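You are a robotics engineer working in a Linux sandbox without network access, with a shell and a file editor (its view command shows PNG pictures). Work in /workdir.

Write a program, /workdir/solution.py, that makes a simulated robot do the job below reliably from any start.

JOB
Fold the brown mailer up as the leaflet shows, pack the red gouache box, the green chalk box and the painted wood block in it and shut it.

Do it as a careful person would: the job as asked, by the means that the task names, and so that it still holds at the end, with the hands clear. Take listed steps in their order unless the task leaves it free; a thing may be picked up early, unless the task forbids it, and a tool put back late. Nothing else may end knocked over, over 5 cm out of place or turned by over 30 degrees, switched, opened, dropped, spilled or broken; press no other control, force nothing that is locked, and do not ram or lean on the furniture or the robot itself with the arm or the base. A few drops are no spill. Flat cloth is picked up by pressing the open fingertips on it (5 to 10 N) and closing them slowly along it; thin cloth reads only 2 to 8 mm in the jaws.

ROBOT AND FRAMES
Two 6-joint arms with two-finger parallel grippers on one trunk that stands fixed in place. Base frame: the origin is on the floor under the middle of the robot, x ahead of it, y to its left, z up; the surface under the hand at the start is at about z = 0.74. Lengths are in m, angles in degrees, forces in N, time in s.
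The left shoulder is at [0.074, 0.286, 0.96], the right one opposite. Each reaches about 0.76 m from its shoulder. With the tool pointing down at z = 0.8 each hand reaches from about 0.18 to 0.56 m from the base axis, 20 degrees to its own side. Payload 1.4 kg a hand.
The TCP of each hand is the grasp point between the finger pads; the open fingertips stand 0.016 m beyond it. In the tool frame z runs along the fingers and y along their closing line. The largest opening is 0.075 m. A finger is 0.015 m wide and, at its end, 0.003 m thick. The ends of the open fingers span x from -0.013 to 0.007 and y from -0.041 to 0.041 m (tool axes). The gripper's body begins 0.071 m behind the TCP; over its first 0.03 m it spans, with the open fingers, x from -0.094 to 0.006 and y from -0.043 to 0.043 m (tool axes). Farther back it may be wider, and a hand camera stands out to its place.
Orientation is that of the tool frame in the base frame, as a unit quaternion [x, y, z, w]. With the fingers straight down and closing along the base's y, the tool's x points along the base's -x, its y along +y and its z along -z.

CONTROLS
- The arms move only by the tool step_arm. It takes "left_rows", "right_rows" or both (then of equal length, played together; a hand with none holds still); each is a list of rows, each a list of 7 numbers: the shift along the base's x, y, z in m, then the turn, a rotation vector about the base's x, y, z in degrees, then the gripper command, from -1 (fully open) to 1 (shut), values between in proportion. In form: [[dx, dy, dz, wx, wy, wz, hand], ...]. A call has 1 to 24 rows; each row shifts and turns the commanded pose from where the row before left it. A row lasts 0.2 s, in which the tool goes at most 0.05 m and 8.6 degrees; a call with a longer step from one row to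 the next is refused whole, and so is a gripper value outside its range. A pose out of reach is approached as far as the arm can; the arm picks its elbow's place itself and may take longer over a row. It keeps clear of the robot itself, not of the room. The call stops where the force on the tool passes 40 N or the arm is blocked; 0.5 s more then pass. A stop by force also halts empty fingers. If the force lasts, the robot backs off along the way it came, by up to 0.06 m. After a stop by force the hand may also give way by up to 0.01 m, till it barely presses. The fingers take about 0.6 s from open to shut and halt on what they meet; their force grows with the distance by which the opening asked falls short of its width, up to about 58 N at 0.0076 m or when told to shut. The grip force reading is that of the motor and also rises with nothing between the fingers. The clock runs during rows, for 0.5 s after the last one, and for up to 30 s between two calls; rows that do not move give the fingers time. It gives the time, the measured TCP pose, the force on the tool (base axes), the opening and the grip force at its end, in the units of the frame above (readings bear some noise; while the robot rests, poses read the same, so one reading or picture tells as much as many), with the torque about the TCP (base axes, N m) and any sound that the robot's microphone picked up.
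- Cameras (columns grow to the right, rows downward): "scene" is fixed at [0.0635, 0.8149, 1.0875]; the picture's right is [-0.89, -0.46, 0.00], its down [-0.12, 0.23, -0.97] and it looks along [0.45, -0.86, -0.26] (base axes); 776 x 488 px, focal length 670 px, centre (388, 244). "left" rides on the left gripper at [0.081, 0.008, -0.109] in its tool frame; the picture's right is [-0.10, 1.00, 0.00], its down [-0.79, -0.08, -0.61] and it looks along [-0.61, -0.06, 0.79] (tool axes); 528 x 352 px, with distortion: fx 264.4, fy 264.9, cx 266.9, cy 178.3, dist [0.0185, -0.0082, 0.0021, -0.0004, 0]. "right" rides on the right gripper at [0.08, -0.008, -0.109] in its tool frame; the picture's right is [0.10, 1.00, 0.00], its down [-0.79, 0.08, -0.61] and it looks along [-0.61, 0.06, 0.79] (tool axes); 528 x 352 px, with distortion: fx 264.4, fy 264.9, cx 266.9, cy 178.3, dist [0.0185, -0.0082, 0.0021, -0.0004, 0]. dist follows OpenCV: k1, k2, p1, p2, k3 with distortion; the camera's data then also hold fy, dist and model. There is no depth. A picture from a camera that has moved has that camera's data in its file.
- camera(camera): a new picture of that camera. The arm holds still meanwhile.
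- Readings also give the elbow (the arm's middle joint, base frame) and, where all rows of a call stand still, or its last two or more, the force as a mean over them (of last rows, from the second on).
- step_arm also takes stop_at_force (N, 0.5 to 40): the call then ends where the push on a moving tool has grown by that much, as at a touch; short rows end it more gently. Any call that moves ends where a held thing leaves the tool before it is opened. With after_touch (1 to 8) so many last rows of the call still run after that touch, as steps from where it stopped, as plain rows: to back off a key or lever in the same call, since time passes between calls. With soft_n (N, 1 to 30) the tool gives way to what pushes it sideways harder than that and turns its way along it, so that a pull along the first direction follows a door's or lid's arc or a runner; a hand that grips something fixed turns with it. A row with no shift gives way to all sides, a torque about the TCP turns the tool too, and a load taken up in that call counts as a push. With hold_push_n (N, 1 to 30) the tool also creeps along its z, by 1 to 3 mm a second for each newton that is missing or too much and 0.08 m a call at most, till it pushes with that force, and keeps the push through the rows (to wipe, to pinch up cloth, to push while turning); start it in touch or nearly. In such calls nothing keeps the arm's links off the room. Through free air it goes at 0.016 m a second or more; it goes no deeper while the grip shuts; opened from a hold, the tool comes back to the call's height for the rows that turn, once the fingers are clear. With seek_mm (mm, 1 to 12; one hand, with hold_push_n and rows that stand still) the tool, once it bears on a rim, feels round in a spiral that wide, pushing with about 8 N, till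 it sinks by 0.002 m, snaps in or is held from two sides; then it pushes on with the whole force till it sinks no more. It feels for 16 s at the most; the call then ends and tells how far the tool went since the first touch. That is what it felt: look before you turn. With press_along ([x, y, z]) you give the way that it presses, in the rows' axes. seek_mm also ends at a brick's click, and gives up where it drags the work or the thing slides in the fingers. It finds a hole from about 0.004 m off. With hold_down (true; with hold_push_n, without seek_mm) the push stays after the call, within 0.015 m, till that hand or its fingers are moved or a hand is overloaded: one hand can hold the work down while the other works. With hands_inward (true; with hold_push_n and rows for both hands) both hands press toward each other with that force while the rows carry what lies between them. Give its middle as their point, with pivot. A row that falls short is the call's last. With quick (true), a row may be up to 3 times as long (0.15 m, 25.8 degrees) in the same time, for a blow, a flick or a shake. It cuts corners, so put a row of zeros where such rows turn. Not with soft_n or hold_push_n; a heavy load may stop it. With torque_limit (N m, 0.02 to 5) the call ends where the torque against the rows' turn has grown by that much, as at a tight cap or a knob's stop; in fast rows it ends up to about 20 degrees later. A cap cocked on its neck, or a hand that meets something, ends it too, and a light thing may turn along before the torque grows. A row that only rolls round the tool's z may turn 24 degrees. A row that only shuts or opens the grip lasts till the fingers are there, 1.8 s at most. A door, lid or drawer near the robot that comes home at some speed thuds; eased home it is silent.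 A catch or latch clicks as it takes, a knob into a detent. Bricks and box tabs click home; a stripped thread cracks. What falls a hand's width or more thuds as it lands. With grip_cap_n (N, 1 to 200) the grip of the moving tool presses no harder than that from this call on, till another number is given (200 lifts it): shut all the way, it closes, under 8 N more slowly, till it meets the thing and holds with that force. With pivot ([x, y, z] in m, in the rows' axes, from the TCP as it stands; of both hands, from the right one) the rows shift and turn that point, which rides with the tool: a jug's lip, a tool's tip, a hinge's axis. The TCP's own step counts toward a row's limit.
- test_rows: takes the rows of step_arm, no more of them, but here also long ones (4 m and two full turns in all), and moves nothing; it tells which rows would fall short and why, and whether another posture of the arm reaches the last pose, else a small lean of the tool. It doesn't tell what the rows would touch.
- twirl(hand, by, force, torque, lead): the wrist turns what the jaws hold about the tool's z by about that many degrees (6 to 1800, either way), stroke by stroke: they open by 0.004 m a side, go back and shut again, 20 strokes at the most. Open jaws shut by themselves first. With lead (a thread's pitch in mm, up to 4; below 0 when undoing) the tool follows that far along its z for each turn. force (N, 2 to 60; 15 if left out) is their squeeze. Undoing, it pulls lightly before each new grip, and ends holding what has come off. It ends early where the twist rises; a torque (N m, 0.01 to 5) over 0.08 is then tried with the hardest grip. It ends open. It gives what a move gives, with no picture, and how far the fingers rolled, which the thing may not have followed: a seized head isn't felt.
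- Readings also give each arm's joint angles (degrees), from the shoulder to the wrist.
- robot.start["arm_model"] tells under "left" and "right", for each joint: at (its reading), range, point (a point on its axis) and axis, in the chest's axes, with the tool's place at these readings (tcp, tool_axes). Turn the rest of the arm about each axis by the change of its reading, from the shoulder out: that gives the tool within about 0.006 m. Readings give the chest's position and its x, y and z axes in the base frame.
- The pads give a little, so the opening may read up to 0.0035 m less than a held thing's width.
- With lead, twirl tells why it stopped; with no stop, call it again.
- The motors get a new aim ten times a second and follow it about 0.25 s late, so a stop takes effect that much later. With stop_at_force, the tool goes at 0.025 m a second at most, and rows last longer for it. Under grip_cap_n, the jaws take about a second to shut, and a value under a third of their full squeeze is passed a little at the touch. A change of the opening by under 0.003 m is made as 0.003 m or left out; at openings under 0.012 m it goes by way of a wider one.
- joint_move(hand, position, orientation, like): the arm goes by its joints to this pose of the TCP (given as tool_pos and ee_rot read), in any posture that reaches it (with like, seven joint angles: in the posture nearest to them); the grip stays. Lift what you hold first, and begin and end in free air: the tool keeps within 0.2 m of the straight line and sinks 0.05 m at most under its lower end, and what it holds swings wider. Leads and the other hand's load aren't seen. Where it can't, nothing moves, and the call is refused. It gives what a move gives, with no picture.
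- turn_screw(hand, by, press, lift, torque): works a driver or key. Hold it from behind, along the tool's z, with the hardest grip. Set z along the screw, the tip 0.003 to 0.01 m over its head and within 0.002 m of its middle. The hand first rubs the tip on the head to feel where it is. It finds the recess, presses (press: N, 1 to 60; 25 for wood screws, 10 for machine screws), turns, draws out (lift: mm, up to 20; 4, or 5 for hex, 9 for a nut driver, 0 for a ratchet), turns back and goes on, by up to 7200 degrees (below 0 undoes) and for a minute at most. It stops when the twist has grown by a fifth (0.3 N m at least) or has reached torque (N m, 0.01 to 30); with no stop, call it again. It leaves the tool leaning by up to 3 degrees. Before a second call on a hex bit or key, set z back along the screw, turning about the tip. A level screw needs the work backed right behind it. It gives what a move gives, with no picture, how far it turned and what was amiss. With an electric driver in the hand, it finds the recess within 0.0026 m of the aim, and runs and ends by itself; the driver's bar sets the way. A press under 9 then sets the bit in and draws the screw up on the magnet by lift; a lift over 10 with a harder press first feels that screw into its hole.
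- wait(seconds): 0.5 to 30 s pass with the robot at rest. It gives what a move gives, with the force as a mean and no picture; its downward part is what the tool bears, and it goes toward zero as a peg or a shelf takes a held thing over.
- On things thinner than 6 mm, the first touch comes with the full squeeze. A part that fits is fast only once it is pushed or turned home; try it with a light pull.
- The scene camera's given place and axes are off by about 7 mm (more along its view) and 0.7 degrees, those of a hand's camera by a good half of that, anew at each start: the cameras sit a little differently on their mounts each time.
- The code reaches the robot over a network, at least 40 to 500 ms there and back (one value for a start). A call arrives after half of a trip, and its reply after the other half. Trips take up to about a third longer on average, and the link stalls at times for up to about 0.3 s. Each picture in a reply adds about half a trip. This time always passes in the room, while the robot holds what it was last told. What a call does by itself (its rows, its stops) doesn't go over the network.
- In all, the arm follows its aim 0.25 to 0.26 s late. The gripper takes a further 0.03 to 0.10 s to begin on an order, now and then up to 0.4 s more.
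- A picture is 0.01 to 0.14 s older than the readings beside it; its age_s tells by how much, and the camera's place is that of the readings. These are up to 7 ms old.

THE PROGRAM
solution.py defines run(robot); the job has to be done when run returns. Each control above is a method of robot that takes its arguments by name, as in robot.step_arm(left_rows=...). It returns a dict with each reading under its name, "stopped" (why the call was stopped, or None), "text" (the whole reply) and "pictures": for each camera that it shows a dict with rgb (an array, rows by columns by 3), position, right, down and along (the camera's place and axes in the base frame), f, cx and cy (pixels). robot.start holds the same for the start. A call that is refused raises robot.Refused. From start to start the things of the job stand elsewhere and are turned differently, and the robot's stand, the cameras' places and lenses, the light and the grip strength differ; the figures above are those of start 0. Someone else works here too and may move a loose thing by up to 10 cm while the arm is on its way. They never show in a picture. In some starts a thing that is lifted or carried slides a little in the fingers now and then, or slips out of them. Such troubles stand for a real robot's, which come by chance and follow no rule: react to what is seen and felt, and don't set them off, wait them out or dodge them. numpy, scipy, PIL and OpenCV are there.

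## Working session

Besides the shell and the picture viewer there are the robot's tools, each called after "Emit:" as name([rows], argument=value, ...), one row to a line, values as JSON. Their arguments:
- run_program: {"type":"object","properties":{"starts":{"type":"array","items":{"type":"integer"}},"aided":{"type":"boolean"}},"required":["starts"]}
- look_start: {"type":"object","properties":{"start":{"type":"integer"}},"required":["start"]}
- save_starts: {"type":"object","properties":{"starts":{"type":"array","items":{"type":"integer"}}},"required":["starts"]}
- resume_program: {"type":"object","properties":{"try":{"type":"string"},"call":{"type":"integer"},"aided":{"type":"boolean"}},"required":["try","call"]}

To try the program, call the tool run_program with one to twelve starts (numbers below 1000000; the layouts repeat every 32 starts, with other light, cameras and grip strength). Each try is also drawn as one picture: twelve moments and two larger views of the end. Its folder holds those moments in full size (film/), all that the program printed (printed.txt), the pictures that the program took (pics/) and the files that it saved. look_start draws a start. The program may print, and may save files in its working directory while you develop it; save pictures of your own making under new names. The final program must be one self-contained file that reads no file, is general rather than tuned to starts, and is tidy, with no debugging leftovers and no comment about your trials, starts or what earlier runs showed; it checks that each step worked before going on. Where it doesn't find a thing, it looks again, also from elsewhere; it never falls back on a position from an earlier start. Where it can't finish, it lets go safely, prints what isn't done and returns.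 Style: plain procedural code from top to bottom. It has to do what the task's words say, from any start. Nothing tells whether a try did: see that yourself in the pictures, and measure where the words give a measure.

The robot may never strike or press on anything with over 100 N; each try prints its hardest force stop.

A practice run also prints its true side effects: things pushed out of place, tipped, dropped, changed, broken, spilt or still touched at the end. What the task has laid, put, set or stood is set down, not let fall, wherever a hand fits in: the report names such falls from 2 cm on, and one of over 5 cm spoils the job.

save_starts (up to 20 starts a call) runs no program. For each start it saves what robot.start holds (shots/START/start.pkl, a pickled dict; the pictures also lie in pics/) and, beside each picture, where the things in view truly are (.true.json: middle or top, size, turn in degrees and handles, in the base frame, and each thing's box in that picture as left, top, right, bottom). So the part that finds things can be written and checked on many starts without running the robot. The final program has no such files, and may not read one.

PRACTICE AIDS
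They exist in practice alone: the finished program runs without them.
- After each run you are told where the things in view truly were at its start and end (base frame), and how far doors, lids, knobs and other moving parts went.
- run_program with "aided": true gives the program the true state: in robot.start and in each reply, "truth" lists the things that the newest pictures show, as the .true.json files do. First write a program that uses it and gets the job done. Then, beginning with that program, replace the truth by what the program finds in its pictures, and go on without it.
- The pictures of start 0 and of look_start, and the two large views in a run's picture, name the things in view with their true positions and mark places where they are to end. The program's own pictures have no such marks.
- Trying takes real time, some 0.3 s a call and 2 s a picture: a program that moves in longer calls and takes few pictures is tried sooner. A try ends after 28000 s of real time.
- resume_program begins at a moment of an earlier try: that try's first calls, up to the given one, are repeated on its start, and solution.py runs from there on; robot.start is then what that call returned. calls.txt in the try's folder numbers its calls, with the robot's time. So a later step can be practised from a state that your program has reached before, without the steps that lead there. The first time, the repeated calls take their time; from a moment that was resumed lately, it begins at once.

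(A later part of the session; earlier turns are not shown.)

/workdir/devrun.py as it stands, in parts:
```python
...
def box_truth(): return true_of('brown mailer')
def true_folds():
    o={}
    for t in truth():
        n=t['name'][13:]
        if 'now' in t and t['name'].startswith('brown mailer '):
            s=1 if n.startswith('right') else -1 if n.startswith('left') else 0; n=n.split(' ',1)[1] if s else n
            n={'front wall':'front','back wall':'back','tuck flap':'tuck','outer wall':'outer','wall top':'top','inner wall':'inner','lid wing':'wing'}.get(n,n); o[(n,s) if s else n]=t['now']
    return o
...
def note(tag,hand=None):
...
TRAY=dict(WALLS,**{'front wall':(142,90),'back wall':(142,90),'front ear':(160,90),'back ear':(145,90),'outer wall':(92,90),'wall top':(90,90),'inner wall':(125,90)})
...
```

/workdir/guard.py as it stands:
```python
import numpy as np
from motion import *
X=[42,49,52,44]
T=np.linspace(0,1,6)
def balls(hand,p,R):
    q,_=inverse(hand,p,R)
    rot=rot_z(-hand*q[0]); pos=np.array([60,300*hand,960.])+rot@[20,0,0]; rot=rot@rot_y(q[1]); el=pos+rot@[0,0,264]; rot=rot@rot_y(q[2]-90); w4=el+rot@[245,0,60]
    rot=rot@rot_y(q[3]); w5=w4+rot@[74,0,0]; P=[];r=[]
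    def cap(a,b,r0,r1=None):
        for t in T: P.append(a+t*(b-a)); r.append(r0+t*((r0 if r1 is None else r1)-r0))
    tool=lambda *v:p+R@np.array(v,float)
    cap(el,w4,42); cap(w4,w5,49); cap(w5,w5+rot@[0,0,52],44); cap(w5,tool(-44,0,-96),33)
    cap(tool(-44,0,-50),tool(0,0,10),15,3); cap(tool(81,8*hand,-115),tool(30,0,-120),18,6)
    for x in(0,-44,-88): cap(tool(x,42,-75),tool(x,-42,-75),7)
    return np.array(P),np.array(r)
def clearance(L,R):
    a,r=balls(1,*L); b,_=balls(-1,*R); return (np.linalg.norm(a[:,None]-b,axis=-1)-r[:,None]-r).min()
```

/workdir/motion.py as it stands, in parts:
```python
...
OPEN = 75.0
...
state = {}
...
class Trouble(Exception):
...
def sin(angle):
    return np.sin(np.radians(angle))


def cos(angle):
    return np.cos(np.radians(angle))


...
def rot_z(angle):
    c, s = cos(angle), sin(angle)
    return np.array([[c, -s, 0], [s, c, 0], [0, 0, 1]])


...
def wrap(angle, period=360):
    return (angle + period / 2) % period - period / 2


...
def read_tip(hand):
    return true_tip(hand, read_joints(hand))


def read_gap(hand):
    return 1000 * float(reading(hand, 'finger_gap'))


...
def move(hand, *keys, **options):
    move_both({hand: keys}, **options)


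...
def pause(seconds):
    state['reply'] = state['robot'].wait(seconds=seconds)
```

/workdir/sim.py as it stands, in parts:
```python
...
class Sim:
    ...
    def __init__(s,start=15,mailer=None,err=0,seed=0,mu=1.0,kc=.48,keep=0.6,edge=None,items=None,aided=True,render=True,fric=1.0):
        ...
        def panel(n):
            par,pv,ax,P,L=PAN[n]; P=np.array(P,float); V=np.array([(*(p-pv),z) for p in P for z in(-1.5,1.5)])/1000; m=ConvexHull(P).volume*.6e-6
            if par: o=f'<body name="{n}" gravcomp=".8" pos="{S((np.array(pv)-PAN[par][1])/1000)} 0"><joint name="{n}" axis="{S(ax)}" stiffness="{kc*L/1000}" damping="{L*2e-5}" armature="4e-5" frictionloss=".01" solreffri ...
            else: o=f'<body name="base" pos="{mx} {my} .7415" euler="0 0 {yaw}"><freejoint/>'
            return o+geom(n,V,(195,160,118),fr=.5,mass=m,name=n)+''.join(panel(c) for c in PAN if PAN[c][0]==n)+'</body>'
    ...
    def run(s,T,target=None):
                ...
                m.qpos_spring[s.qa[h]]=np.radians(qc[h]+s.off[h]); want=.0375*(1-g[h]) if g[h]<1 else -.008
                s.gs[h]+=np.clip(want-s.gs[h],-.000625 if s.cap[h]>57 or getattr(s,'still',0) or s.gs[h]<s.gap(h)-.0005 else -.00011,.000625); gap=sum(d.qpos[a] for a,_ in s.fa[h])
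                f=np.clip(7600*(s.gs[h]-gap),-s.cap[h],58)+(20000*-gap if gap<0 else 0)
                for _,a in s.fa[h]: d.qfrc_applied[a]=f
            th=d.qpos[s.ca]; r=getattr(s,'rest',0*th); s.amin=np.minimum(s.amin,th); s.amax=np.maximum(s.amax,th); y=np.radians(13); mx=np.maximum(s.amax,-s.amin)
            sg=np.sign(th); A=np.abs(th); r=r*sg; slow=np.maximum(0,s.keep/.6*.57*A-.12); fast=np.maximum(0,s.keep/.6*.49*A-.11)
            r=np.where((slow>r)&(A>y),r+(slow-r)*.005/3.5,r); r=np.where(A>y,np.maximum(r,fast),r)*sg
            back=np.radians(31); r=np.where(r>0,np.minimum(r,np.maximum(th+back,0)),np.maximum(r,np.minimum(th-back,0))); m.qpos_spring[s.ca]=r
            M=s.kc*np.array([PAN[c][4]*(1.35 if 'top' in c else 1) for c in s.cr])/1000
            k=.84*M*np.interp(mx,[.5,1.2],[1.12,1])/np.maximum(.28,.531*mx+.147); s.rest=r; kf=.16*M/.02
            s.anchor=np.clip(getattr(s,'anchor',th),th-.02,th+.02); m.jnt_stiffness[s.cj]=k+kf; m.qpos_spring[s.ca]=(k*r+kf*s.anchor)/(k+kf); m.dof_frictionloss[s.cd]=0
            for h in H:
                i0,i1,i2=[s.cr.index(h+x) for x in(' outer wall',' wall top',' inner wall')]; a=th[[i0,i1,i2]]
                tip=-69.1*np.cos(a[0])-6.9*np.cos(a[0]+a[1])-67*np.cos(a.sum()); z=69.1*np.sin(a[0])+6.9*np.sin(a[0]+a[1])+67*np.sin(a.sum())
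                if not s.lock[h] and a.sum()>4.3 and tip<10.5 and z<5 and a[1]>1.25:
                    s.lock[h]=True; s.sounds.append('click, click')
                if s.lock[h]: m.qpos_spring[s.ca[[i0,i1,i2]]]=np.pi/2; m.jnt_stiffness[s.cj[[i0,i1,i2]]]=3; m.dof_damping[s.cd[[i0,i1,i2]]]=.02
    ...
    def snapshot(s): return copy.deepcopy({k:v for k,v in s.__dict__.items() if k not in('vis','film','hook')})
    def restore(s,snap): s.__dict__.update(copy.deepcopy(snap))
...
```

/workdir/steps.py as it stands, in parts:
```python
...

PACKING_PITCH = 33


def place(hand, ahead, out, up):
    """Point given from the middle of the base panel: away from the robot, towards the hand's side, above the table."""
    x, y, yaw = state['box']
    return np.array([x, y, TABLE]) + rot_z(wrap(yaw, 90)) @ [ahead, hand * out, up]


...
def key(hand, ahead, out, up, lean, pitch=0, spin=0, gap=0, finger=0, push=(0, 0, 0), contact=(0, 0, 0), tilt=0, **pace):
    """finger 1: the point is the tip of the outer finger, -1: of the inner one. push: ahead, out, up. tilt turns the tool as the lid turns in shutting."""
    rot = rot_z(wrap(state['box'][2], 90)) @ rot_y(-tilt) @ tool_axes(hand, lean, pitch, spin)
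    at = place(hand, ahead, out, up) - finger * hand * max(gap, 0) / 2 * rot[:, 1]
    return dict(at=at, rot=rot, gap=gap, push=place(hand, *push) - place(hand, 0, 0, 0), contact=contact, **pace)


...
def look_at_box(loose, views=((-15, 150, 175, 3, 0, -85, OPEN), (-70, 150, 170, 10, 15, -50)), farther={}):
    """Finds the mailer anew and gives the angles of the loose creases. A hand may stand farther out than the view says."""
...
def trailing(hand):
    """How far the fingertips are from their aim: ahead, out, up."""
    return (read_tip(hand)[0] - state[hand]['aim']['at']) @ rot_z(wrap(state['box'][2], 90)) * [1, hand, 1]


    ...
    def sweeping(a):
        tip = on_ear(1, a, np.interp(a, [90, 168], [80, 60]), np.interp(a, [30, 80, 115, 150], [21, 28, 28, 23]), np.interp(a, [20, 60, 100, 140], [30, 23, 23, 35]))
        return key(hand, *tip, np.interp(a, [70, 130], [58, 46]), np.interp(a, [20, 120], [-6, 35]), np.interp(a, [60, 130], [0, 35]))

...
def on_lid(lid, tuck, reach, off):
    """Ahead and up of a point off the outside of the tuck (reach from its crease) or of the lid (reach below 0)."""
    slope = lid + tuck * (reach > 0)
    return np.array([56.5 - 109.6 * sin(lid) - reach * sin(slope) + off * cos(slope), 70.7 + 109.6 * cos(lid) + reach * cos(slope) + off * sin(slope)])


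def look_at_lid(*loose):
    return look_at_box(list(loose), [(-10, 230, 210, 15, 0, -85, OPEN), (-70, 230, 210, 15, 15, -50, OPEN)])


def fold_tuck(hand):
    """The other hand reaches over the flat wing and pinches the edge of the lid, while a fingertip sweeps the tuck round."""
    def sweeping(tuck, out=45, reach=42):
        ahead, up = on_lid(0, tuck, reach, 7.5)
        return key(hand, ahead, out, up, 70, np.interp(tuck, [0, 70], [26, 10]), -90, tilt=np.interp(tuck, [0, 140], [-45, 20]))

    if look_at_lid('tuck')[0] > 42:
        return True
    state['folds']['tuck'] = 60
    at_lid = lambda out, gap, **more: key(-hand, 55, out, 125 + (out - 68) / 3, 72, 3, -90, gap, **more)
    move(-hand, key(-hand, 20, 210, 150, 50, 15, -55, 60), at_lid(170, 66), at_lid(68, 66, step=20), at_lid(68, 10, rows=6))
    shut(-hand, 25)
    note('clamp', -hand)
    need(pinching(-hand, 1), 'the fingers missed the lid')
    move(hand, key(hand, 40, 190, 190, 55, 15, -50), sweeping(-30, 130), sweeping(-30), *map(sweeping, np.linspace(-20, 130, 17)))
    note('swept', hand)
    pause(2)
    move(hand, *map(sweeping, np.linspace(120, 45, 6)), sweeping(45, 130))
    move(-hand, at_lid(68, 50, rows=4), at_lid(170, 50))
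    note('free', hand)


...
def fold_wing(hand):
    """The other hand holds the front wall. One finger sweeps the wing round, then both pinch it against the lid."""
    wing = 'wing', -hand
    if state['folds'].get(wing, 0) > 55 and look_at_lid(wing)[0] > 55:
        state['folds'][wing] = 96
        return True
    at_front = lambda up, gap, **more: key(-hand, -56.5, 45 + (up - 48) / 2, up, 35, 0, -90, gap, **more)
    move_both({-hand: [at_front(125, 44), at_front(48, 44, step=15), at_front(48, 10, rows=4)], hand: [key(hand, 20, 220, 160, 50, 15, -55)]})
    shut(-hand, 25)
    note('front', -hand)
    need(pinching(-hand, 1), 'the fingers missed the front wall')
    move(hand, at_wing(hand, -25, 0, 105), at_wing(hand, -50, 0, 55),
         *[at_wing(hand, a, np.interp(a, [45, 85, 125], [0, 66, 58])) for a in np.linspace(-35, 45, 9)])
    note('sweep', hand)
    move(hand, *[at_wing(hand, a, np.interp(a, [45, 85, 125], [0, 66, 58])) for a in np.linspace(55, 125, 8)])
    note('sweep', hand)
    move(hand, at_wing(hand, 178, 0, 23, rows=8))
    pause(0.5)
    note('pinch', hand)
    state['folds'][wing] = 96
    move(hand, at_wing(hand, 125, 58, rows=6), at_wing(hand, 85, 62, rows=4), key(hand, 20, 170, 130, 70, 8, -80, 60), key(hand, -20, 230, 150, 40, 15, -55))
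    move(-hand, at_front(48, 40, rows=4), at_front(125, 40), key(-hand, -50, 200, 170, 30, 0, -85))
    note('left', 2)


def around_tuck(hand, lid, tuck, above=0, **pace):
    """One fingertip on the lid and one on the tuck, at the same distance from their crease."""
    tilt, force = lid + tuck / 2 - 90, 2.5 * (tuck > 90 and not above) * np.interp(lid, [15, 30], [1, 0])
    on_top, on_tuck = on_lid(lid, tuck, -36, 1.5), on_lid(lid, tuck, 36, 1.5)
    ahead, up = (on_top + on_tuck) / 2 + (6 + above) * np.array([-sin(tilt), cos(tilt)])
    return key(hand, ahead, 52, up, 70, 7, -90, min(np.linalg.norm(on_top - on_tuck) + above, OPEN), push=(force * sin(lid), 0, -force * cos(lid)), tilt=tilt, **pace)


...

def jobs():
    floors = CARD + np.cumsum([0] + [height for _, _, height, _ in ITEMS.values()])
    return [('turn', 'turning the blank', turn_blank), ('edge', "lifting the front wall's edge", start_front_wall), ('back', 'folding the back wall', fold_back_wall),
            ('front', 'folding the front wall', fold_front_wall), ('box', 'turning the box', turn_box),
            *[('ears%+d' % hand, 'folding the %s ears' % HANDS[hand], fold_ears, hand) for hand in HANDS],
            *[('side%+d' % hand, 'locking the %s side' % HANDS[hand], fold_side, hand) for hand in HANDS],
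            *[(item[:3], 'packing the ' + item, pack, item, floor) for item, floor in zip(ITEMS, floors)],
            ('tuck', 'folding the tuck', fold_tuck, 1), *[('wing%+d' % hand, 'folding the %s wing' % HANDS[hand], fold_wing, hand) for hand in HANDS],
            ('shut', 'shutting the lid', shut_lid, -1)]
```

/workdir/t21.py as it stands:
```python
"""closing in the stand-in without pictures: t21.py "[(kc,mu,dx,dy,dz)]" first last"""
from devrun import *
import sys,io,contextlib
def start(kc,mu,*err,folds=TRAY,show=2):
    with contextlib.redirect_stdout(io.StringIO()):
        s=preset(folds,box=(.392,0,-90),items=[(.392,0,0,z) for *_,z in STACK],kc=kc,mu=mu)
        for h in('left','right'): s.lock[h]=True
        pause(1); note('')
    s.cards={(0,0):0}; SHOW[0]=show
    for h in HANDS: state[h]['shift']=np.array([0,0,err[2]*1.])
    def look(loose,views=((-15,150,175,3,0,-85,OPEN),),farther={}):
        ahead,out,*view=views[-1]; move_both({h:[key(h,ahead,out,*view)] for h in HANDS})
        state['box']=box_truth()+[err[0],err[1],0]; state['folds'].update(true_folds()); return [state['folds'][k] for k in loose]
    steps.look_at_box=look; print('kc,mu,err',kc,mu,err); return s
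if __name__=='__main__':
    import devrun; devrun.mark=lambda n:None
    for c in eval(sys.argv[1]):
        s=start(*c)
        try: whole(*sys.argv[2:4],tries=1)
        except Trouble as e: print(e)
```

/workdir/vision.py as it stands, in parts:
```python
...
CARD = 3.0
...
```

```bash
cd /workdir; python3 - <<'E'
s=open('sim.py').read()
s=s.replace("PAN[c][4]*(1.35 if 'top' in c else 1)","PAN[c][4]*(1.35 if 'top' in c else getattr(s,'ku',2.8) if c in('front wall','back wall','lid','tuck flap') else 1)")
open('sim.py','w').write(s)
s=open('t21.py').read()
s=s.replace("kc=kc,mu=mu)","kc=.48*kc,mu=mu)")
open('t21.py','w').write(s)
s=open('steps.py').read()
old=s[s.index("    def sweeping(tuck, out=45, reach=42):"):s.index("    if look_at_lid('tuck')")]
new='''    def sweeping(tuck, out=45, force=0):
        ahead, up = on_lid(0, tuck, 48, 7.5)
        return key(hand, ahead, out, up, 70, np.interp(tuck, [0, 70], [26, 10]), -90, push=(-force * cos(tuck), 0, -force * sin(tuck)), tilt=np.interp(tuck, [0, 140], [-45, 20]))

'''
s=s.replace(old,new)
s=s.replace("*map(sweeping, np.linspace(-20, 130, 17)))","*[sweeping(a, force=np.interp(a, [0, 40], [0, 3.5])) for a in np.linspace(-20, 125, 17)])")
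open('steps.py','w').write(s)
E
(python3 t21.py "[(1,.4,0,0,0),(1.3,.3,4,0,-4),(.7,1,0,0,0)]" tuck tuck > /tmp/a.txt &  python3 t21.py "[(1,.4,-4,0,4),(1.,.4,4,0,4),(.7,.4,0,0,0)]" tuck tuck > /tmp/b.txt; wait); cut -c1-150 /tmp/a.txt /tmp/b.txt | grep -v clamp
```

```text
kc,mu,err 1 0.4 (0, 0, 0)
== tuck
  9  21 swept  l e(4,1,3) w1 F(-2,1,4) g0 Lid=3 T=120  {rf1|Lid 8 rf1|rW 5 rf-1|Lid 9 rf-1|rW 7 lf1|T 2 lf-1|T 2} <>
 12  29 free   l e(1,3,1) w0 F(0,0,0) g0 T=71  {lf-1|T 2 rf1|Lid 15 rf1|rW 10 rf-1|Lid 15 rf-1|rW 8} <>
kc,mu,err 1.3 0.3 (4, 0, -4)
== tuck
  9  21 swept  l e(2,0,5) w1 F(-3,1,4) g0 B=88 Lid=3 T=112  {rf1|Lid 14 rf1|rW 11 rf-1|Lid 15 rf-1|rW 8 lf1|T 3 lf-1|T 3} <>
 12  29 free   l e(1,3,1) w0 F(0,0,0) g0 T=66  {lf1|T 2 lf-1|T 3 rf1|Lid 15 rf1|rW 10 rf-1|Lid 15 rf-1|rW 8} <>
kc,mu,err 0.7 1 (0, 0, 0)
== tuck
  9  21 swept  l e(7,2,3) w2 F(-1,0,3) g0 Lid=2 T=123  {rf1|Lid 12 rf1|rW 8 rf-1|Lid 10 rf-1|rW 7} <>
 12  29 free   l e(1,3,1) w0 F(0,0,0) g0 T=73  {rf1|Lid 6 rf1|rW 4 rf-1|Lid 5 rf-1|rW 4} <>
kc,mu,err 1 0.4 (-4, 0, 4)
== tuck
  9  21 swept  l e(6,1,6) w2 F(-2,1,4) g0 Lid=2 T=123  {rf1|Lid 10 rf1|rW 10 rf-1|Lid 9 rf-1|rW 8 lf1|T 2 lf-1|T 2} <>
 12  29 free   l e(1,3,1) w0 F(0,0,0) g0 T=73  {lf1|T 3 lf-1|T 3 rf1|Lid 6 rf1|rW 10 rf-1|Lid 7 rf-1|rW 8} <>
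kc,mu,err 1.0 0.4 (4, 0, 4)
== tuck
  9  21 swept  l e(6,1,6) w2 F(-2,1,4) g0 Lid=3 T=124  {rf1|Lid 9 rf1|rW 11 rf-1|Lid 9 rf-1|rW 8 lf1|T 2 lf-1|T 2} <>
 12  29 free   l e(1,3,1) w0 F(0,0,0) g0 T=74  {lf1|T 2 lf-1|T 2 rf1|Lid 15 rf1|rW 10 rf-1|Lid 17 rf-1|rW 8} <>
kc,mu,err 0.7 0.4 (0, 0, 0)
== tuck
  9  21 swept  l e(1,3,-4) w1 F(-2,0,2) g0 Lid=2 T=125  {rf1|Lid 9 rf1|rW 8 rf-1|Lid 8 rf-1|rW 7} <>
 12  29 free   l e(1,3,1) w0 F(0,0,0) g0 T=75  {rf1|Lid 15 rf1|rW 10 rf-1|Lid 15 rf-1|rW 8} <>
```

```bash
cd /workdir; (python3 t21.py "[(1,.4,0,0,0)]" tuck shut > /tmp/a.txt &  python3 t21.py "[(1.2,.6,0,0,0)]" tuck shut > /tmp/b.txt; wait); cut -c1-210 /tmp/a.txt /tmp/b.txt | grep -v clamp
```

```text
kc,mu,err 1 0.4 (0, 0, 0)
== tuck
  9  21 swept  l e(4,1,3) w1 F(-2,1,4) g0 Lid=3 T=120  {rf1|Lid 8 rf1|rW 5 rf-1|Lid 9 rf-1|rW 7 lf1|T 2 lf-1|T 2} <>
 12  29 free   l e(1,3,1) w0 F(0,0,0) g0 T=71  {lf-1|T 2 rf1|Lid 15 rf1|rW 10 rf-1|Lid 15 rf-1|rW 8} <>
== wing+1
 15  37 front  r e(0,0,-1) w0 F(-1,2,3) g3 box(0,0,0)  {rf1|F 7 rf-1|F 13} <>
 16  41 sweep  l e(4,3,0) w1 F(1,1,0) g0 B=92 lW=34 tilt1  {rf1|F 7 rf-1|F 9} <>
 17  43 sweep  l e(1,1,-1) w0 F(0,1,0) g58 B=87 lW=117 box(1,-1,-1)  {rf1|F 8 rf-1|F 8} <>
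 19  46 pinch  l e(6,5,0) w2 F(0,7,0) g4 B=90 lW=180  {lf-1|lW 33 rf1|F 11 rf-1|F 9 lf1|Lid 30 lf1|lW 19 lf-1|Lid 39} <>
 21  54 left   l e(-2,0,-1) w0 F(0,0,0) g0 r e(1,0,1) w0 F(0,0,0) g15 B=87 Lid=1 lW=106  {lf1|Lid 29 lf1|lW 19 lf-1|Lid 39 lf-1|lW 19 rf1|F 7 rf-1|F 8} <>
== wing-1
 24  61 front  l e(0,0,-1) w0 F(0,0,0) g3 box(1,0,0)  {lf1|F 8 lf-1|F 8} <>
 25  65 sweep  r e(5,3,-1) w1 F(1,1,0) g0 B=92 rW=33  {lf1|F 8 lf-1|F 8} <>
 26  68 sweep  r e(1,1,0) w0 F(0,1,0) g58 B=87 rW=118  {lf1|F 7 lf-1|F 9} <>
 28  70 pinch  r e(4,3,1) w1 F(1,6,0) g4 B=91 rW=180  {lf1|F 12 lf-1|F 11 rf1|rW 32 rf-1|Lid 30 rf-1|rW 19 rf1|Lid 40} <>
 30  78 left   l e(1,2,0) w0 F(0,0,0) g15 r e(0,0,0) w0 F(0,0,0) g0 B=88 rW=106  {lf1|F 12 lf-1|F 11 rf1|Lid 40 rf1|rW 17 rf-1|Lid 30 rf-1|rW 19} <>
== shut
 34  87 V      r e(-3,-2,7) w2 F(-1,1,5) g38 B=92 Lid=8 T=112  {rf1|T 5 rf-1|Lid 3} <>
 35  89 L46    r e(-4,-7,13) w4 F(-2,1,4) g34 Lid=41 T=113 box(4,4,0)  {rf1|T 11 rf-1|Lid 7} <>
 36  92 L66    r e(-4,-8,13) w2 F(-2,0,3) g34 Lid=58 box(8,4,0) margin-2  {rf1|T 5 rf-1|Lid 4} <>
 37  95 open   r e(15,-5,18) w5 F(1,0,2) g75 F=85 T=73 margin0  {rf1|T 4 rf-1|Lid 4} <>
 38  97 down   r e(10,-3,7) w3 F(1,-1,5) g75 Lid=81 T=62  {rf-1|Lid 6} <>
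 40 109 free   r e(1,1,0) w0 F(0,0,0) g0 F=90 B=90 Lid=51  {rf-1|Lid 8} <>
 43 118 V      r e(-5,-4,3) w2 F(-1,0,1) g38 B=88 Lid=61 box(17,2,4)  {rf1|T 2} <>
 44 120 L46    r e(-4,-3,4) w2 F(-1,0,1) g33 box(21,3,5)  {rf1|T 2} <>
 45 122 L66    r e(-3,-3,4) w2 F(-1,0,1) g33 Lid=75 box(22,3,5) margin-1  {} <>
 46 126 open   r e(9,-2,9) w3 F(1,0,1) g75 B=92 Lid=71 margin0  {} <>
 47 128 down   r e(5,0,1) w2 F(-1,2,8) g75 F=92 Lid=87  {rf-1|Lid 8} <base|rbe 2 base|lbe 2 F|T 3>
 49 140 free   r e(1,1,0) w0 F(0,0,0) g0 F=90 B=89 Lid=52 box(23,4,6)  {rf-1|Lid 9} <base|rfe 3 base|lfe 3 base|rbe 5 base|lbe 5 F|T 6>
shutting the lid
kc,mu,err 1.2 0.6 (0, 0, 0)
== tuck
  9  21 swept  l e(6,2,7) w2 F(-2,2,4) g0 Lid=2 T=117  {rf1|Lid 8 rf1|rW 7 rf-1|Lid 10 rf-1|rW 8 lf1|T 3 lf-1|T 3} <>
 12  29 free   l e(1,3,1) w0 F(0,0,0) g0 T=69  {lf1|T 3 lf-1|T 3 rf1|Lid 15 rf1|rW 9 rf-1|Lid 15 rf-1|rW 8} <>
== wing+1
 15  37 front  r e(0,0,-1) w0 F(1,1,4) g3 box(0,0,0)  {rf1|F 7 rf-1|F 13} <>
 16  41 sweep  l e(5,3,0) w1 F(1,1,0) g0 B=92 lW=33 tilt1  {rf1|F 9 rf-1|F 9} <>
 17  43 sweep  l e(3,3,-1) w1 F(0,1,0) g58 B=90 lW=120 box(2,-1,-1)  {lf-1|lW 2 rf1|F 8 rf-1|F 9} <>
 19  46 pinch  l e(10,9,1) w2 F(3,10,0) g4 lW=179 box(3,-2,-2) tilt1  {lf-1|lW 35 rf1|F 8 rf-1|F 8 lf1|Lid 47 lf1|lW 30 lf-1|Lid 41} <>
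 21  54 left   l e(-2,0,-1) w0 F(0,0,0) g0 r e(1,0,1) w0 F(0,0,0) g15 B=88 lW=106  {lf1|Lid 45 lf1|lW 28 lf-1|Lid 28 lf-1|lW 38 rf1|F 9 rf-1|F 11} <>
== wing-1
 24  61 front  l e(0,0,-2) w0 F(0,0,1) g3 box(0,0,0)  {lf1|F 8 lf-1|F 8} <>
 25  65 sweep  r e(6,4,-1) w2 F(1,1,0) g0 B=92 rW=31  {lf1|F 8 lf-1|F 8} <>
 26  68 sweep  r e(2,2,-1) w1 F(0,2,0) g58 B=90 rW=121 box(1,0,1)  {lf1|F 7 lf-1|F 9 rf1|rW 2} <>
 28  70 pinch  r e(5,4,0) w1 F(1,7,0) g4 Lid=1 rW=180  {lf1|F 12 lf-1|F 10 rf1|rW 33 rf-1|Lid 30 rf-1|rW 20 rf1|Lid 39} <>
 30  78 left   l e(1,2,1) w0 F(0,0,0) g15 r e(0,0,0) w0 F(0,0,0) g0 B=87 rW=106  {lf1|F 11 lf-1|F 10 rf1|Lid 39 rf1|rW 19 rf-1|Lid 30 rf-1|rW 19} <>
== shut
 34  87 V      r e(-4,-1,9) w2 F(-1,3,6) g38 B=92 Lid=8 T=108 box(0,0,0)  {rf1|T 7 rf-1|Lid 5} <>
 35  89 L46    r e(-3,-6,12) w3 F(-2,1,3) g34 Lid=40 T=113 box(6,5,0)  {rf1|T 12 rf-1|Lid 8} <T|lW 2>
 36  92 L66    r e(-2,-7,14) w2 F(-2,0,3) g34 Lid=58 box(10,6,0) margin-2  {rf1|T 7 rf-1|Lid 6} <>
 37  95 open   r e(15,-6,20) w6 F(1,0,2) g75 F=85 T=72 box(12,6,0) margin0  {rf1|T 5 rf-1|Lid 5} <>
 38  97 down   r e(10,-4,8) w4 F(2,-2,4) g75 Lid=80 T=64  {rf-1|Lid 6} <>
 40 109 free   r e(1,1,0) w0 F(0,0,0) g0 B=90 Lid=49 T=61 box(11,5,0)  {rf-1|Lid 7} <>
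 43 118 V      r e(-5,-4,4) w2 F(-1,0,1) g38 Lid=57 T=65 box(22,4,4)  {rf1|T 2} <>
 44 120 L46    r e(-4,-4,5) w2 F(-1,0,1) g33 box(26,4,5)  {rf1|T 3} <>
 45 122 L66    r e(-3,-3,5) w1 F(-1,1,1) g33 Lid=71 margin-1  {rf1|T 2} <>
 46 126 open   r e(11,-3,12) w4 F(1,0,1) g75 B=92 box(27,5,6) margin0  {rf1|T 2 rf-1|Lid 2} <>
 47 128 down   r e(8,-2,4) w3 F(1,-2,5) g75 F=90 Lid=85 T=62  {rf-1|Lid 7} <>
 49 140 free   r e(1,1,0) w0 F(0,0,0) g0 B=89 Lid=52  {rf-1|Lid 8} <base|rbe 2 base|lbe 2 F|T 3>
shutting the lid
```

```bash
cd /workdir; python3 - <<'E'
s=open('steps.py').read()
old=s[s.index("def around_tuck("):s.index("def jobs():")]
new='''def around_tuck(hand, lid, tuck, above=0, force=0, squeeze=0, **pace):
    """One fingertip on the lid and one on the tuck, at the same distance from their crease. The force pushes them on."""
    tilt = lid + tuck / 2 - 90
    outward = np.array([-sin(tilt), cos(tilt)])
    on_top, on_tuck = on_lid(lid, tuck, -34, 1.5), on_lid(lid, tuck, 34, 1.5)
    ahead, up = (on_top + on_tuck) / 2 + (6 + above) * outward
    return key(hand, ahead, 52, up, 70, 7, -90, min(np.linalg.norm(on_top - on_tuck) + above - squeeze, OPEN),
               push=(-force * outward[0], 0, -force * outward[1]), tilt=tilt, **pace)


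def on_top_of_lid(hand, lid, tilt=8, gap=OPEN, force=0, **pace):
    ahead, up = on_lid(lid, 0, -30, 1.5) + 6 * np.array([-sin(tilt), cos(tilt)])
    return key(hand, ahead, 52, up, 70, 7, -90, gap, finger=1, push=(0, 0, -force), tilt=tilt, **pace)


def lid_in_grip(hand, lid):
    """The lid's angle, as told by the place and the opening of the fingers around the tuck's crease."""
    ahead, _, up = (read_tip(hand)[0] - place(hand, 56.5, 0, 70.7)) @ rot_z(wrap(state['box'][2], 90))
    tilt, beyond = lid + TUCK_STOP / 2 - 90, read_gap(hand) / 2 * np.tan(np.radians(TUCK_STOP / 2)) - 8.7
    return np.degrees(np.arctan2(beyond * sin(tilt) - ahead, up + beyond * cos(tilt)))


def lead_tuck_in(hand, first):
    """Pinches the tuck against the wings and lowers the lid till the tuck's edge is behind the front wall. If it lands on the wall, pinches harder."""
    move(hand, key(hand, 40 - first, 170, 220, 55, 15, -50, 60), around_tuck(hand, first, 85, 45), around_tuck(hand, first, 85, 10, step=12),
         around_tuck(hand, first + 2, 95, force=1.5, rows=4), around_tuck(hand, max(first, 10), TUCK_STOP, force=2.5, squeeze=3, rows=6), grip_cap_n=10)
    note('V', hand)
    for squeeze in (5, 9, 13):
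        pinched = lambda lid, force: around_tuck(hand, lid, TUCK_STOP, force=force, squeeze=squeeze)
        move(hand, *[pinched(lid, 2.5) for lid in np.linspace(max(first, 15), 44, 8)], grip_cap_n=10)
        note('L44 %.0f' % lid_in_grip(hand, 44), hand)
        force = np.clip(2.5 + 0.4 * (44 - lid_in_grip(hand, 44)), 0, 5)
        move(hand, *[pinched(lid, force) for lid in range(46, 69, 2)], grip_cap_n=10)
        note('L68 %.0f' % lid_in_grip(hand, 68), hand)
        if lid_in_grip(hand, 68) > 61:
            return
        first = 30
    raise Trouble('the tuck did not pass the front wall')


def shut_lid(hand):
    first = look_at_lid('lid', 'tuck')[0]
    if first > 72:
        return True
    state['folds'].update(lid=30, tuck=65)
    lead_tuck_in(hand, np.clip(first, 0, 45))
    state['folds'].update(lid=90, tuck=90)
    on_top = lambda *pose, **more: on_top_of_lid(hand, *pose, **more)
    move(hand, on_top(69, 24, 38, 3.5, rows=3), on_top(72, 8, 50, 4, rows=4), on_top(76, 6, 64, 4, rows=3), grip_cap_n=10)
    note('open', hand)
    move(hand, *[on_top(lid, force=5) for lid in range(78, 91, 3)], on_top(91, force=9, rows=3))
    note('down', hand)
    pause(8)
    move(hand, on_top(90, rows=3), on_top(84, rows=4), on_top(70, rows=3), key(hand, -30, 170, 130, 50, 15, -50))
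    note('free', hand)


'''
s=s.replace(old,new).replace("PACKING_PITCH = 33\n","PACKING_PITCH = 33\nTUCK_STOP = 113       # the tuck's angle at which it meets the folded wings\n")
open('steps.py','w').write(s)
E
cat > t22.py <<'E'
from t21 import *
import devrun; devrun.mark=lambda n:None
for c in eval(sys.argv[1]):
    T=c[5] if len(c)>5 else 120
    s=start(*c[:5],folds=dict(TRAY,**{'tuck flap':(T,.6*T-2),'lid wing':(172,97)}))
    try: shut_lid(-1)
    except Trouble as e: print(e)
E
cat > par <<'E'
#!/bin/bash
# par script "list1" "list2" args...
s=$1; a=$2; b=$3; shift 3
python3 $s "$a" "$@" > /tmp/a.txt 2>&1 & python3 $s "$b" "$@" > /tmp/b.txt 2>&1; wait; cat /tmp/a.txt /tmp/b.txt | cut -c1-${W:-170}
E
chmod +x par; ./par t22.py "[(1,.4,0,0,0),(1.3,.3,0,0,0)]" "[(.5,1,0,0,0),(1.2,.8,0,0,0)]"
```

```text
kc,mu,err 1 0.4 (0, 0, 0)
  7  13 V      r e(-9,-2,6) w3 F(-1,1,5) g37 B=92 Lid=13 T=98  {rf1|T 6 rf-1|Lid 3} <>
  8  15 L44 48 r e(-10,-2,1) w2 F(-2,1,3) g35 Lid=48 T=101  {rf1|T 5 rf-1|Lid 5} <>
  9  18 L68 68 r e(-5,-4,4) w2 F(-2,0,2) g35 Lid=67 T=97 box(8,2,1) margin2  {rf1|T 4 rf-1|Lid 3} <>
 10  21 open   r e(3,2,-2) w1 F(1,0,2) g64 Lid=75 T=74 tilt1  {rf1|T 3 rf-1|Lid 4} <>
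 11  23 down   r e(4,1,1) w2 F(-2,4,10) g75 F=92 Lid=87 T=69  {rf-1|Lid 10} <base|rbe 3 base|lbe 3 F|T 4>
 13  35 free   r e(2,1,1) w0 F(0,0,0) g0 F=90 B=90 Lid=53 T=62 box(12,3,2)  {rf-1|Lid 10} <base|rfe 6 base|lfe 6 base|rbe 8 base|lbe 8 F|T 9>
kc,mu,err 1.3 0.3 (0, 0, 0)
  7  13 V      r e(-9,-3,10) w3 F(-1,1,5) g37 B=92 Lid=12 T=92  {rf1|T 5 rf-1|Lid 3} <>
  8  15 L44 48 r e(-12,-4,3) w3 F(-3,1,4) g35 Lid=47 T=94  {rf1|T 6 rf-1|Lid 4} <>
  9  18 L68 67 r e(-6,-5,6) w2 F(-2,0,2) g35 Lid=67 box(8,2,1) margin2  {rf1|T 6 rf-1|Lid 4} <>
 10  21 open   r e(8,2,2) w2 F(2,0,3) g64 Lid=71 T=74 tilt1  {rf1|T 3 rf-1|Lid 5} <>
 11  23 down   r e(6,2,1) w2 F(-2,2,10) g75 F=92 Lid=87 T=70  {rf-1|Lid 10} <base|rbe 2 base|lbe 2 F|T 3>
 13  35 free   r e(2,1,1) w0 F(0,0,0) g0 F=90 B=90 Lid=53 T=65 box(11,2,1)  {rf-1|Lid 10} <base|rfe 6 base|lfe 6 base|rbe 8 base|lbe 8 F|T 9>
kc,mu,err 0.5 1 (0, 0, 0)
  7  13 V      r e(-7,0,-1) w2 F(0,1,3) g37 B=92 Lid=12 T=112  {rf1|T 4 rf-1|Lid 6} <>
  8  15 L44 49 r e(-6,0,-4) w2 F(-1,0,1) g36 Lid=47  {rf1|T 10 rf-1|Lid 10} <>
  9  18 L68 71 r e(-4,0,-4) w1 F(-1,1,1) g36 Lid=70 box(1,0,0) margin2  {rf1|T 10 rf-1|Lid 8} <>
 10  21 open   r e(-3,3,-7) w2 F(1,0,1) g64 F=84 Lid=79 T=98  {rf1|T 7 rf-1|Lid 5} <>
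 11  23 down   r e(3,4,-3) w2 F(-1,3,9) g75 B=85 Lid=97 T=82 box(0,0,-2)  {rf-1|Lid 11} <base|T 3>
 13  35 free   r e(2,1,1) w0 F(0,0,0) g0  {rf-1|Lid 12} <base|T 3>
kc,mu,err 1.2 0.8 (0, 0, 0)
  7  13 V      r e(-8,-1,7) w3 F(-1,2,5) g37 B=92 Lid=11 T=98  {rf1|T 6 rf-1|Lid 6} <>
  8  15 L44 46 r e(-7,-2,4) w2 F(-2,2,4) g35 Lid=44 T=102 box(2,2,0)  {rf1|T 6 rf-1|Lid 8} <>
  9  18 L68 68 r e(-5,-4,4) w2 F(-3,1,3) g35 Lid=67 T=97 box(8,4,0) margin2  {rf1|T 6 rf-1|Lid 4} <>
 10  21 open   r e(3,0,2) w1 F(2,0,2) g64 Lid=72 T=74 box(9,4,0) tilt1  {rf1|T 3 rf-1|Lid 4} <>
 11  23 down   r e(3,1,1) w2 F(-2,5,11) g75 F=92 Lid=87 T=69 box(9,2,0)  {rf-1|Lid 12} <base|rbe 2 base|lbe 2 F|T 4>
 13  35 free   r e(2,1,1) w0 F(0,0,0) g0 F=90 B=90 Lid=53 T=65 box(11,0,0)  {rf-1|Lid 11} <base|rfe 5 base|lfe 5 base|rbe 7 base|lbe 7 F|T 8>
```

```bash
cd /workdir; cat > t23.py <<'E'
from t21 import *
def V(hand,lid,tuck,reach,above=0,fb=0,fr=0,sq=0,dt=0,**pace):
    tilt=lid+tuck/2-90; outward=np.array([-sin(tilt),cos(tilt)])
    a,b=on_lid(lid,tuck,-reach,1.5),on_lid(lid,tuck,reach,1.5); ahead,up=(a+b)/2+(6+above)*outward
    p=-fb*outward+fr*np.array([sin(lid),-cos(lid)])
    return key(hand,ahead,52,up,70,7,-90,min(np.linalg.norm(a-b)+above-sq,OPEN),push=(p[0],0,p[1]),tilt=tilt+dt,**pace)
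S={}
def base(c):
    if c not in S:
        with contextlib.redirect_stdout(io.StringIO()):
            T=c[5] if len(c)>5 else 120
            s=start(*c[:5],folds=dict(TRAY,**{'tuck flap':(T,.6*T-2),'lid wing':(172,97)})); steps.look_at_box([]); move(-1,key(-1,40,170,220,55,15,-50,60),V(-1,0,72,40,45))
        S[c]=s,s.snapshot(),copy.deepcopy({k:v for k,v in state.items() if k!='robot' and not callable(v)})
    s,snap,st=S[c]; s.restore(snap); state.update(copy.deepcopy(st),robot=s); return s
import copy
def trial(c,reach=40,end=33,L1=24,fb=1.5,fr=2.5,sq=3,dt=0,fade=0):
    s=base(c); h=-1; b0=box_truth(); o=''
    F=lambda:(lambda T:'L%2.0f T%3.0f g%2.0f|'%(T['lid'],T['tuck'],read_gap(h)))(true_folds())
    move(h,V(h,0,72,reach,8,step=12),V(h,2,72,reach,rows=2),*[V(h,2+(L1-2)*t,72+41*t,reach-2*t,0,fb*min(1,2*t),fr*min(1,2*t),sq*t,dt*t) for t in np.linspace(0,1,11)[1:]],grip_cap_n=10); o+=F()
    move(h,*[V(h,L1+(46-L1)*t,113,reach-2+(end-reach+2)*t,0,fb,fr*(1-fade*t),sq,dt) for t in np.linspace(0,1,8)[1:]],grip_cap_n=10); o+=F()
    move(h,*[V(h,L,113,end,0,fb,fr*(1-fade),sq,dt) for L in range(48,57,2)],grip_cap_n=10); o+=F()
    move(h,*[V(h,L,113,end,0,fb,fr*(1-fade),sq,dt) for L in range(58,69,2)],grip_cap_n=10); o+=F()
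    return o+' est%.0f box%s'%(lid_in_grip(h,68),(box_truth()-b0).round())
if __name__=='__main__':
    for kw in eval(sys.argv[1]):
        print(kw)
        for c in eval(sys.argv[2]): print('  ',c,trial(c,**kw),flush=True)
E
time ./par t23.py "[{},dict(fr=0,fb=2.5),dict(fr=4,fb=1)]" "[dict(dt=8),dict(sq=8),dict(L1=35)]" "[(1,.4,0,0,0),(1.3,.3,0,0,0),(.6,1,0,0,0)]"
```

```text
{}
   (1, 0.4, 0, 0, 0) L25 T113 g42|L43 T113 g38|L54 T113 g36|L64 T112 g36| est65 box[10.  1.  0.]
   (1.3, 0.3, 0, 0, 0) L23 T110 g42|L40 T113 g36|L51 T113 g36|L61 T111 g36| est63 box[10.  1.  0.]
   (0.6, 1, 0, 0, 0) L27 T113 g44|L47 T113 g43|L57 T113 g43|L68 T113 g42| est69 box[ 9. -6. -2.]
{'fr': 0, 'fb': 2.5}
   (1, 0.4, 0, 0, 0) L28 T104 g42|L45 T111 g36|L56 T111 g36|L68 T110 g36| est69 box[2. 0. 0.]
   (1.3, 0.3, 0, 0, 0) L27 T 98 g42|L45 T104 g36|L55 T104 g36|L56 T106 g36| est59 box[ 5.  0. -0.]
   (0.6, 1, 0, 0, 0) L27 T113 g42|L48 T113 g40|L58 T113 g40|L70 T113 g40| est71 box[ 1. -2. -1.]
{'fr': 4, 'fb': 1}
   (1, 0.4, 0, 0, 0) L23 T113 g42|L43 T113 g40|L53 T113 g36|L62 T112 g36| est62 box[16. -0.  0.]
   (1.3, 0.3, 0, 0, 0) L22 T113 g42|L40 T113 g37|L49 T113 g36|L59 T112 g36| est60 box[15.  1.  0.]
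   (0.6, 1, 0, 0, 0) L30 T113 g46|L48 T113 g44|L57 T113 g44|L68 T113 g43| est67 box[16. -9. -2.]
{'dt': 8}
   (1, 0.4, 0, 0, 0) L27 T113 g42|L47 T113 g37|L55 T113 g36|L62 T112 g36| est64 box[12.  1.  1.]
   (1.3, 0.3, 0, 0, 0) L24 T113 g42|L44 T113 g37|L53 T113 g36|L60 T111 g36| est62 box[12.  1.  1.]
   (0.6, 1, 0, 0, 0) L32 T113 g45|L51 T113 g44|L60 T113 g43|L68 T113 g42| est69 box[11. -7. -1.]
{'sq': 8}
   (1, 0.4, 0, 0, 0) L24 T113 g38|L44 T113 g35|L56 T113 g32|L66 T111 g31| est66 box[12.  1.  0.]
   (1.3, 0.3, 0, 0, 0) L23 T113 g37|L42 T113 g32|L52 T112 g32|L62 T111 g31| est64 box[12.  2.  0.]
   (0.6, 1, 0, 0, 0) L27 T113 g42|L47 T113 g41|L57 T113 g41|L68 T113 g41| est69 box[10. -5. -2.]
{'L1': 35}
   (1, 0.4, 0, 0, 0) L38 T113 g42|L44 T113 g38|L54 T113 g37|L64 T112 g36| est65 box[10.  1.  0.]
   (1.3, 0.3, 0, 0, 0) L35 T111 g42|L40 T113 g37|L51 T113 g36|L61 T112 g36| est63 box[10.  1.  0.]
   (0.6, 1, 0, 0, 0) L38 T113 g43|L47 T113 g43|L56 T113 g42|L68 T113 g42| est69 box[10. -6. -2.]
real	0m32.714s
user	1m4.745s
sys	0m0.147s
```

```bash
cd /workdir; time ./par t23.py "[dict(fr=2,fb=2,sq=5,fade=.3)]" "[dict(fr=2.5,fb=1.7,sq=5,fade=.5,reach=42,end=35)]" "[(1,.4,5,0,5),(1,.4,-5,0,5),(1,.4,5,0,-5),(1,.4,-5,0,-5),(1.3,.3,5,0,5),(1.3,.3,-5,0,-5),(1,.4,0,0,0,100),(1.2,.4,0,0,0,135),(.7,.8,0,0,-5),(1,.4,0,8,0),(1,.4,0,-8,0)]"
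```

```text
{'fr': 2, 'fb': 2, 'sq': 5, 'fade': 0.3}
   (1, 0.4, 5, 0, 5) L26 T113 g41|L47 T113 g39|L58 T113 g36|L68 T112 g34| est67 box[13.  1.  0.]
   (1, 0.4, -5, 0, 5) L32 T113 g40|L49 T113 g35|L59 T113 g35|L69 T112 g34| est67 box[4. 1. 0.]
   (1, 0.4, 5, 0, -5) L22 T113 g40|L41 T113 g37|L52 T113 g35|L63 T112 g34| est67 box[11.  2.  0.]
   (1, 0.4, -5, 0, -5) L27 T108 g40|L42 T113 g34|L53 T112 g34|L64 T111 g34| est68 box[ 2. -1. -1.]
   (1.3, 0.3, 5, 0, 5) L23 T113 g40|L45 T113 g36|L56 T113 g34|L66 T111 g34| est65 box[12.  2.  0.]
   (1.3, 0.3, -5, 0, -5) L25 T103 g40|L40 T109 g34|L51 T109 g34|L62 T108 g34| est66 box[ 4. -1. -1.]
   (1, 0.4, 0, 0, 0, 100) L34 T100 g40|L50 T104 g34|L56 T103 g34|L58 T104 g34| est57 box[10.  1.  0.]
   (1.2, 0.4, 0, 0, 0, 135) L22 T113 g40|L41 T113 g38|L54 T113 g35|L64 T113 g34| est66 box[ 6.  2. -0.]
   (0.7, 0.8, 0, 0, -5) L25 T113 g40|L45 T113 g39|L55 T113 g38|L66 T113 g38| est70 box[ 6. -2. -1.]
   (1, 0.4, 0, 8, 0) L26 T113 g40|L44 T113 g36|L56 T113 g35|L66 T112 g34| est68 box[7. 1. 0.]
   (1, 0.4, 0, -8, 0) L27 T113 g40|L44 T113 g36|L56 T113 g35|L66 T112 g34| est67 box[7. 1. 0.]
{'fr': 2.5, 'fb': 1.7, 'sq': 5, 'fade': 0.5, 'reach': 42, 'end': 35}
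   (1, 0.4, 5, 0, 5) L26 T113 g44|L47 T113 g41|L57 T113 g38|L68 T112 g37| est66 box[12.  1.  0.]
   (1, 0.4, -5, 0, 5) L30 T113 g42|L48 T113 g37|L58 T113 g37|L68 T113 g37| est67 box[3. 1. 0.]
   (1, 0.4, 5, 0, -5) L20 T113 g42|L40 T113 g39|L51 T113 g37|L62 T113 g36| est67 box[10.  2.  0.]
   (1, 0.4, -5, 0, -5) L25 T111 g42|L41 T113 g36|L51 T113 g36|L62 T112 g36| est67 box[ 2.  0. -1.]
   (1.3, 0.3, 5, 0, 5) L22 T113 g42|L45 T113 g37|L55 T113 g37|L66 T111 g36| est65 box[11.  2.  0.]
   (1.3, 0.3, -5, 0, -5) L23 T107 g42|L38 T113 g36|L48 T112 g36|L60 T112 g36| est66 box[ 2. -0. -2.]
   (1, 0.4, 0, 0, 0, 100) L31 T106 g42|L46 T112 g36|L56 T111 g36|L67 T110 g36| est68 box[7. 1. 0.]
   (1.2, 0.4, 0, 0, 0, 135) L21 T113 g44|L40 T113 g41|L52 T113 g38|L64 T113 g37| est66 box[ 6.  2. -0.]
   (0.7, 0.8, 0, 0, -5) L24 T113 g43|L43 T113 g42|L53 T113 g42|L65 T113 g41| est70 box[ 4. -1. -0.]
   (1, 0.4, 0, 8, 0) L24 T113 g42|L43 T113 g39|L55 T113 g37|L66 T112 g36| est67 box[6. 1. 0.]
   (1, 0.4, 0, -8, 0) L25 T113 g42|L43 T113 g38|L55 T113 g37|L65 T112 g37| est67 box[6. 2. 0.]
real	0m58.460s
user	1m55.210s
sys	0m0.184s
```

```bash
cd /workdir; python3 - <<'E'
s=open('steps.py').read()
old=s[s.index("def around_tuck("):s.index("def on_top_of_lid(")]
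new='''def around_tuck(hand, lid, tuck, reach, above=0, squeeze=0, press=0, stiffen=0, **pace):
    """One fingertip on the lid and one on the tuck, this far from their crease. press pushes them on, stiffen pushes along the lid."""
    tilt = lid + tuck / 2 - 90
    outward = np.array([-sin(tilt), cos(tilt)])
    on_top, on_tuck = on_lid(lid, tuck, -reach, 1.5), on_lid(lid, tuck, reach, 1.5)
    ahead, up = (on_top + on_tuck) / 2 + (6 + above) * outward
    force = stiffen * np.array([sin(lid), -cos(lid)]) - press * outward
    return key(hand, ahead, 52, up, 70, 7, -90, min(np.linalg.norm(on_top - on_tuck) + above - squeeze, OPEN), push=(force[0], 0, force[1]), tilt=tilt, **pace)


'''
s=s.replace(old,new)
old=s[s.index("def lead_tuck_in("):s.index("def shut_lid(")]
new='''def lead_tuck_in(hand, first):
    """Pinches the tuck against the wings and lowers the lid till the tuck's edge is behind the front wall. If it lands on the wall, takes it anew."""
    around = lambda *shape, **pace: around_tuck(hand, *shape, **pace)
    move(hand, key(hand, 40 - first, 170, 220, 55, 15, -50, 60), around(first, 72, 42, 45))
    for harder in (0, 1, 2):
        start, caught = np.array([first + 2, 72, 42, 0, 0, 0, 0]), np.array([first / 2 + 24, TUCK_STOP, 40, 0, 5 + 3 * harder, 1.7, 2.5 + harder])
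        over_wall = caught + [22 - first / 2, 0, -5, 0, 0, 0, -1.2]
        move(hand, around(first, 72, 42, 8, step=12), around(*start, rows=2),
             *[around(*shape) for shape in start + np.minimum(np.outer(np.linspace(0.1, 1, 10), [1, 1, 1, 1, 1, 2, 2]), 1) * (caught - start)], grip_cap_n=10)
        note('V', hand)
        move(hand, *[around(*shape) for shape in np.linspace(caught, over_wall, 8)[1:]], grip_cap_n=10)
        note('L46', hand)
        move(hand, *[around(lid, *over_wall[1:]) for lid in range(48, 71, 2)], grip_cap_n=10)
        note('L70 %.0f' % lid_in_grip(hand, 70), hand)
        if lid_in_grip(hand, 70) > 64:
            return
        first = 28
        move(hand, around(40, *over_wall[1:5], rows=6), around(first, 80, 40, 8, rows=6))
    raise Trouble('the tuck did not pass the front wall')


'''
s=s.replace(old,new)
s=s.replace("on_lid(lid, 0, -30, 1.5) + 6","on_lid(lid, 0, -35, 1.5) + 6")
s=s.replace("on_top(69, 24, 38, 3.5, rows=3), on_top(72, 8, 50, 4, rows=4), on_top(76, 6, 64, 4, rows=3), grip_cap_n=10)","on_top(71, 24, 41, 3.5, rows=3), on_top(73, 8, 52, 4, rows=4), on_top(76, 6, 64, 4, rows=3), grip_cap_n=10)")
s=s.replace("if look_at_lid('tuck')[0] > 42:","if look_at_lid('tuck')[0] > 55:").replace("state['folds']['tuck'] = 60","state['folds']['tuck'] = 70")
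s=s.replace("""    note('swept', hand)
    pause(2)
""","""    note('swept', hand)
    move(hand, sweeping(125, force=3.5 + np.clip((trailing(hand)[2] - 5) / 5, 0, 3), rows=6))
    note('dwelt', hand)
""")
s=s.replace("""    if state['folds'].get(wing, 0) > 55 and look_at_lid(wing)[0] > 55:
        state['folds'][wing] = 96
        return True
""","""    if wing in state['folds']:
        look_at_lid(wing)
    state['folds'][wing] = 30
""")
s=s.replace("""    pause(0.5)
    note('pinch', hand)
    state['folds'][wing] = 96
""","""    pause(1.5)
    note('pinch', hand)
    folded = read_gap(hand) > CARD + 1
""")
s=s.replace("""key(-hand, -50, 200, 170, 30, 0, -85))
    note('left', 2)
""","""key(-hand, -50, 200, 170, 30, 0, -85))
    note('left', 2)
    if folded:
        state['folds'][wing] = 100
    return folded
""")
open('steps.py','w').write(s)
s=open('sim.py').read()
s=s.replace('''solimpfriction=".9999 .9999 .001" range=''','''solimpfriction=".9999 .9999 .001" solreflimit=".002 1" solimplimit=".9999 .9999 .001" range=''')
open('sim.py','w').write(s)
E
W=200 ./par t21.py "[(1,.4,0,0,0)]" "[(1.3,.5,3,2,-3)]" tuck shut
```

```text
kc,mu,err 1 0.4 (0, 0, 0)
== tuck
  7  14 clamp  r e(0,-2,-1) w0 F(0,0,0) g3 box(3,3,-3)  {rf-1|rW 6 rf1|Lid 23 rf-1|Lid 11 rf1|rW 4} <>
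  9  21 swept  l e(4,1,3) w1 F(-2,1,4) g0 Lid=3 T=120  {rf1|Lid 8 rf1|rW 5 rf-1|Lid 9 rf-1|rW 7 lf1|T 2 lf-1|T 2} <>
Traceback (most recent call last):
  File "/workdir/t21.py", line 19, in <module>
    try: whole(*sys.argv[2:4],tries=1)
         ~~~~~^^^^^^^^^^^^^^^^^^^^^^^^
  File "/workdir/devrun.py", line 167, in whole
    print('==',name); EXACT[:]=[1]*name.startswith('side'); SCENE[:]=[1]*(name[:4] in('tuck','wing','shut')); persist(what,*job,tries=tries); mark(name)
                                                                                                              ~~~~~~~^^^^^^^^^^^^^^^^^^^^^^^
  File "/workdir/steps.py", line 69, in persist
    if step(*arguments):
       ~~~~^^^^^^^^^^^^
  File "/workdir/steps.py", line 695, in fold_tuck
    move(hand, sweeping(125, force=3.5 + np.clip((trailing(hand)[2] - 5) / 5, 0, 3), rows=6))
               ~~~~~~~~^^^^^^^^^^^^^^^^^^^^^^^^^^^^^^^^^^^^^^^^^^^^^^^^^^^^^^^^^^^^^^^^^^^^^
TypeError: fold_tuck.<locals>.sweeping() got an unexpected keyword argument 'rows'
kc,mu,err 1.3 0.5 (3, 2, -3)
== tuck
  7  14 clamp  r e(-1,-2,-1) w0 F(0,0,1) g3 box(2,1,-3)  {rf1|Lid 23 rf-1|Lid 9 rf-1|rW 5 rf1|rW 4} <>
  9  21 swept  l e(3,2,5) w1 F(-3,2,4) g0 B=88 Lid=4 T=115  {rf1|Lid 8 rf1|rW 3 rf-1|Lid 9 rf-1|rW 5 lf1|T 3 lf-1|T 3} <>
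Traceback (most recent call last):
  File "/workdir/t21.py", line 19, in <module>
    try: whole(*sys.argv[2:4],tries=1)
         ~~~~~^^^^^^^^^^^^^^^^^^^^^^^^
  File "/workdir/devrun.py", line 167, in whole
    print('==',name); EXACT[:]=[1]*name.startswith('side'); SCENE[:]=[1]*(name[:4] in('tuck','wing','shut')); persist(what,*job,tries=tries); mark(name)
                                                                                                              ~~~~~~~^^^^^^^^^^^^^^^^^^^^^^^
  File "/workdir/steps.py", line 69, in persist
    if step(*arguments):
       ~~~~^^^^^^^^^^^^
  File "/workdir/steps.py", line 695, in fold_tuck
    move(hand, sweeping(125, force=3.5 + np.clip((trailing(hand)[2] - 5) / 5, 0, 3), rows=6))
               ~~~~~~~~^^^^^^^^^^^^^^^^^^^^^^^^^^^^^^^^^^^^^^^^^^^^^^^^^^^^^^^^^^^^^^^^^^^^^
TypeError: fold_tuck.<locals>.sweeping() got an unexpected keyword argument 'rows'
```

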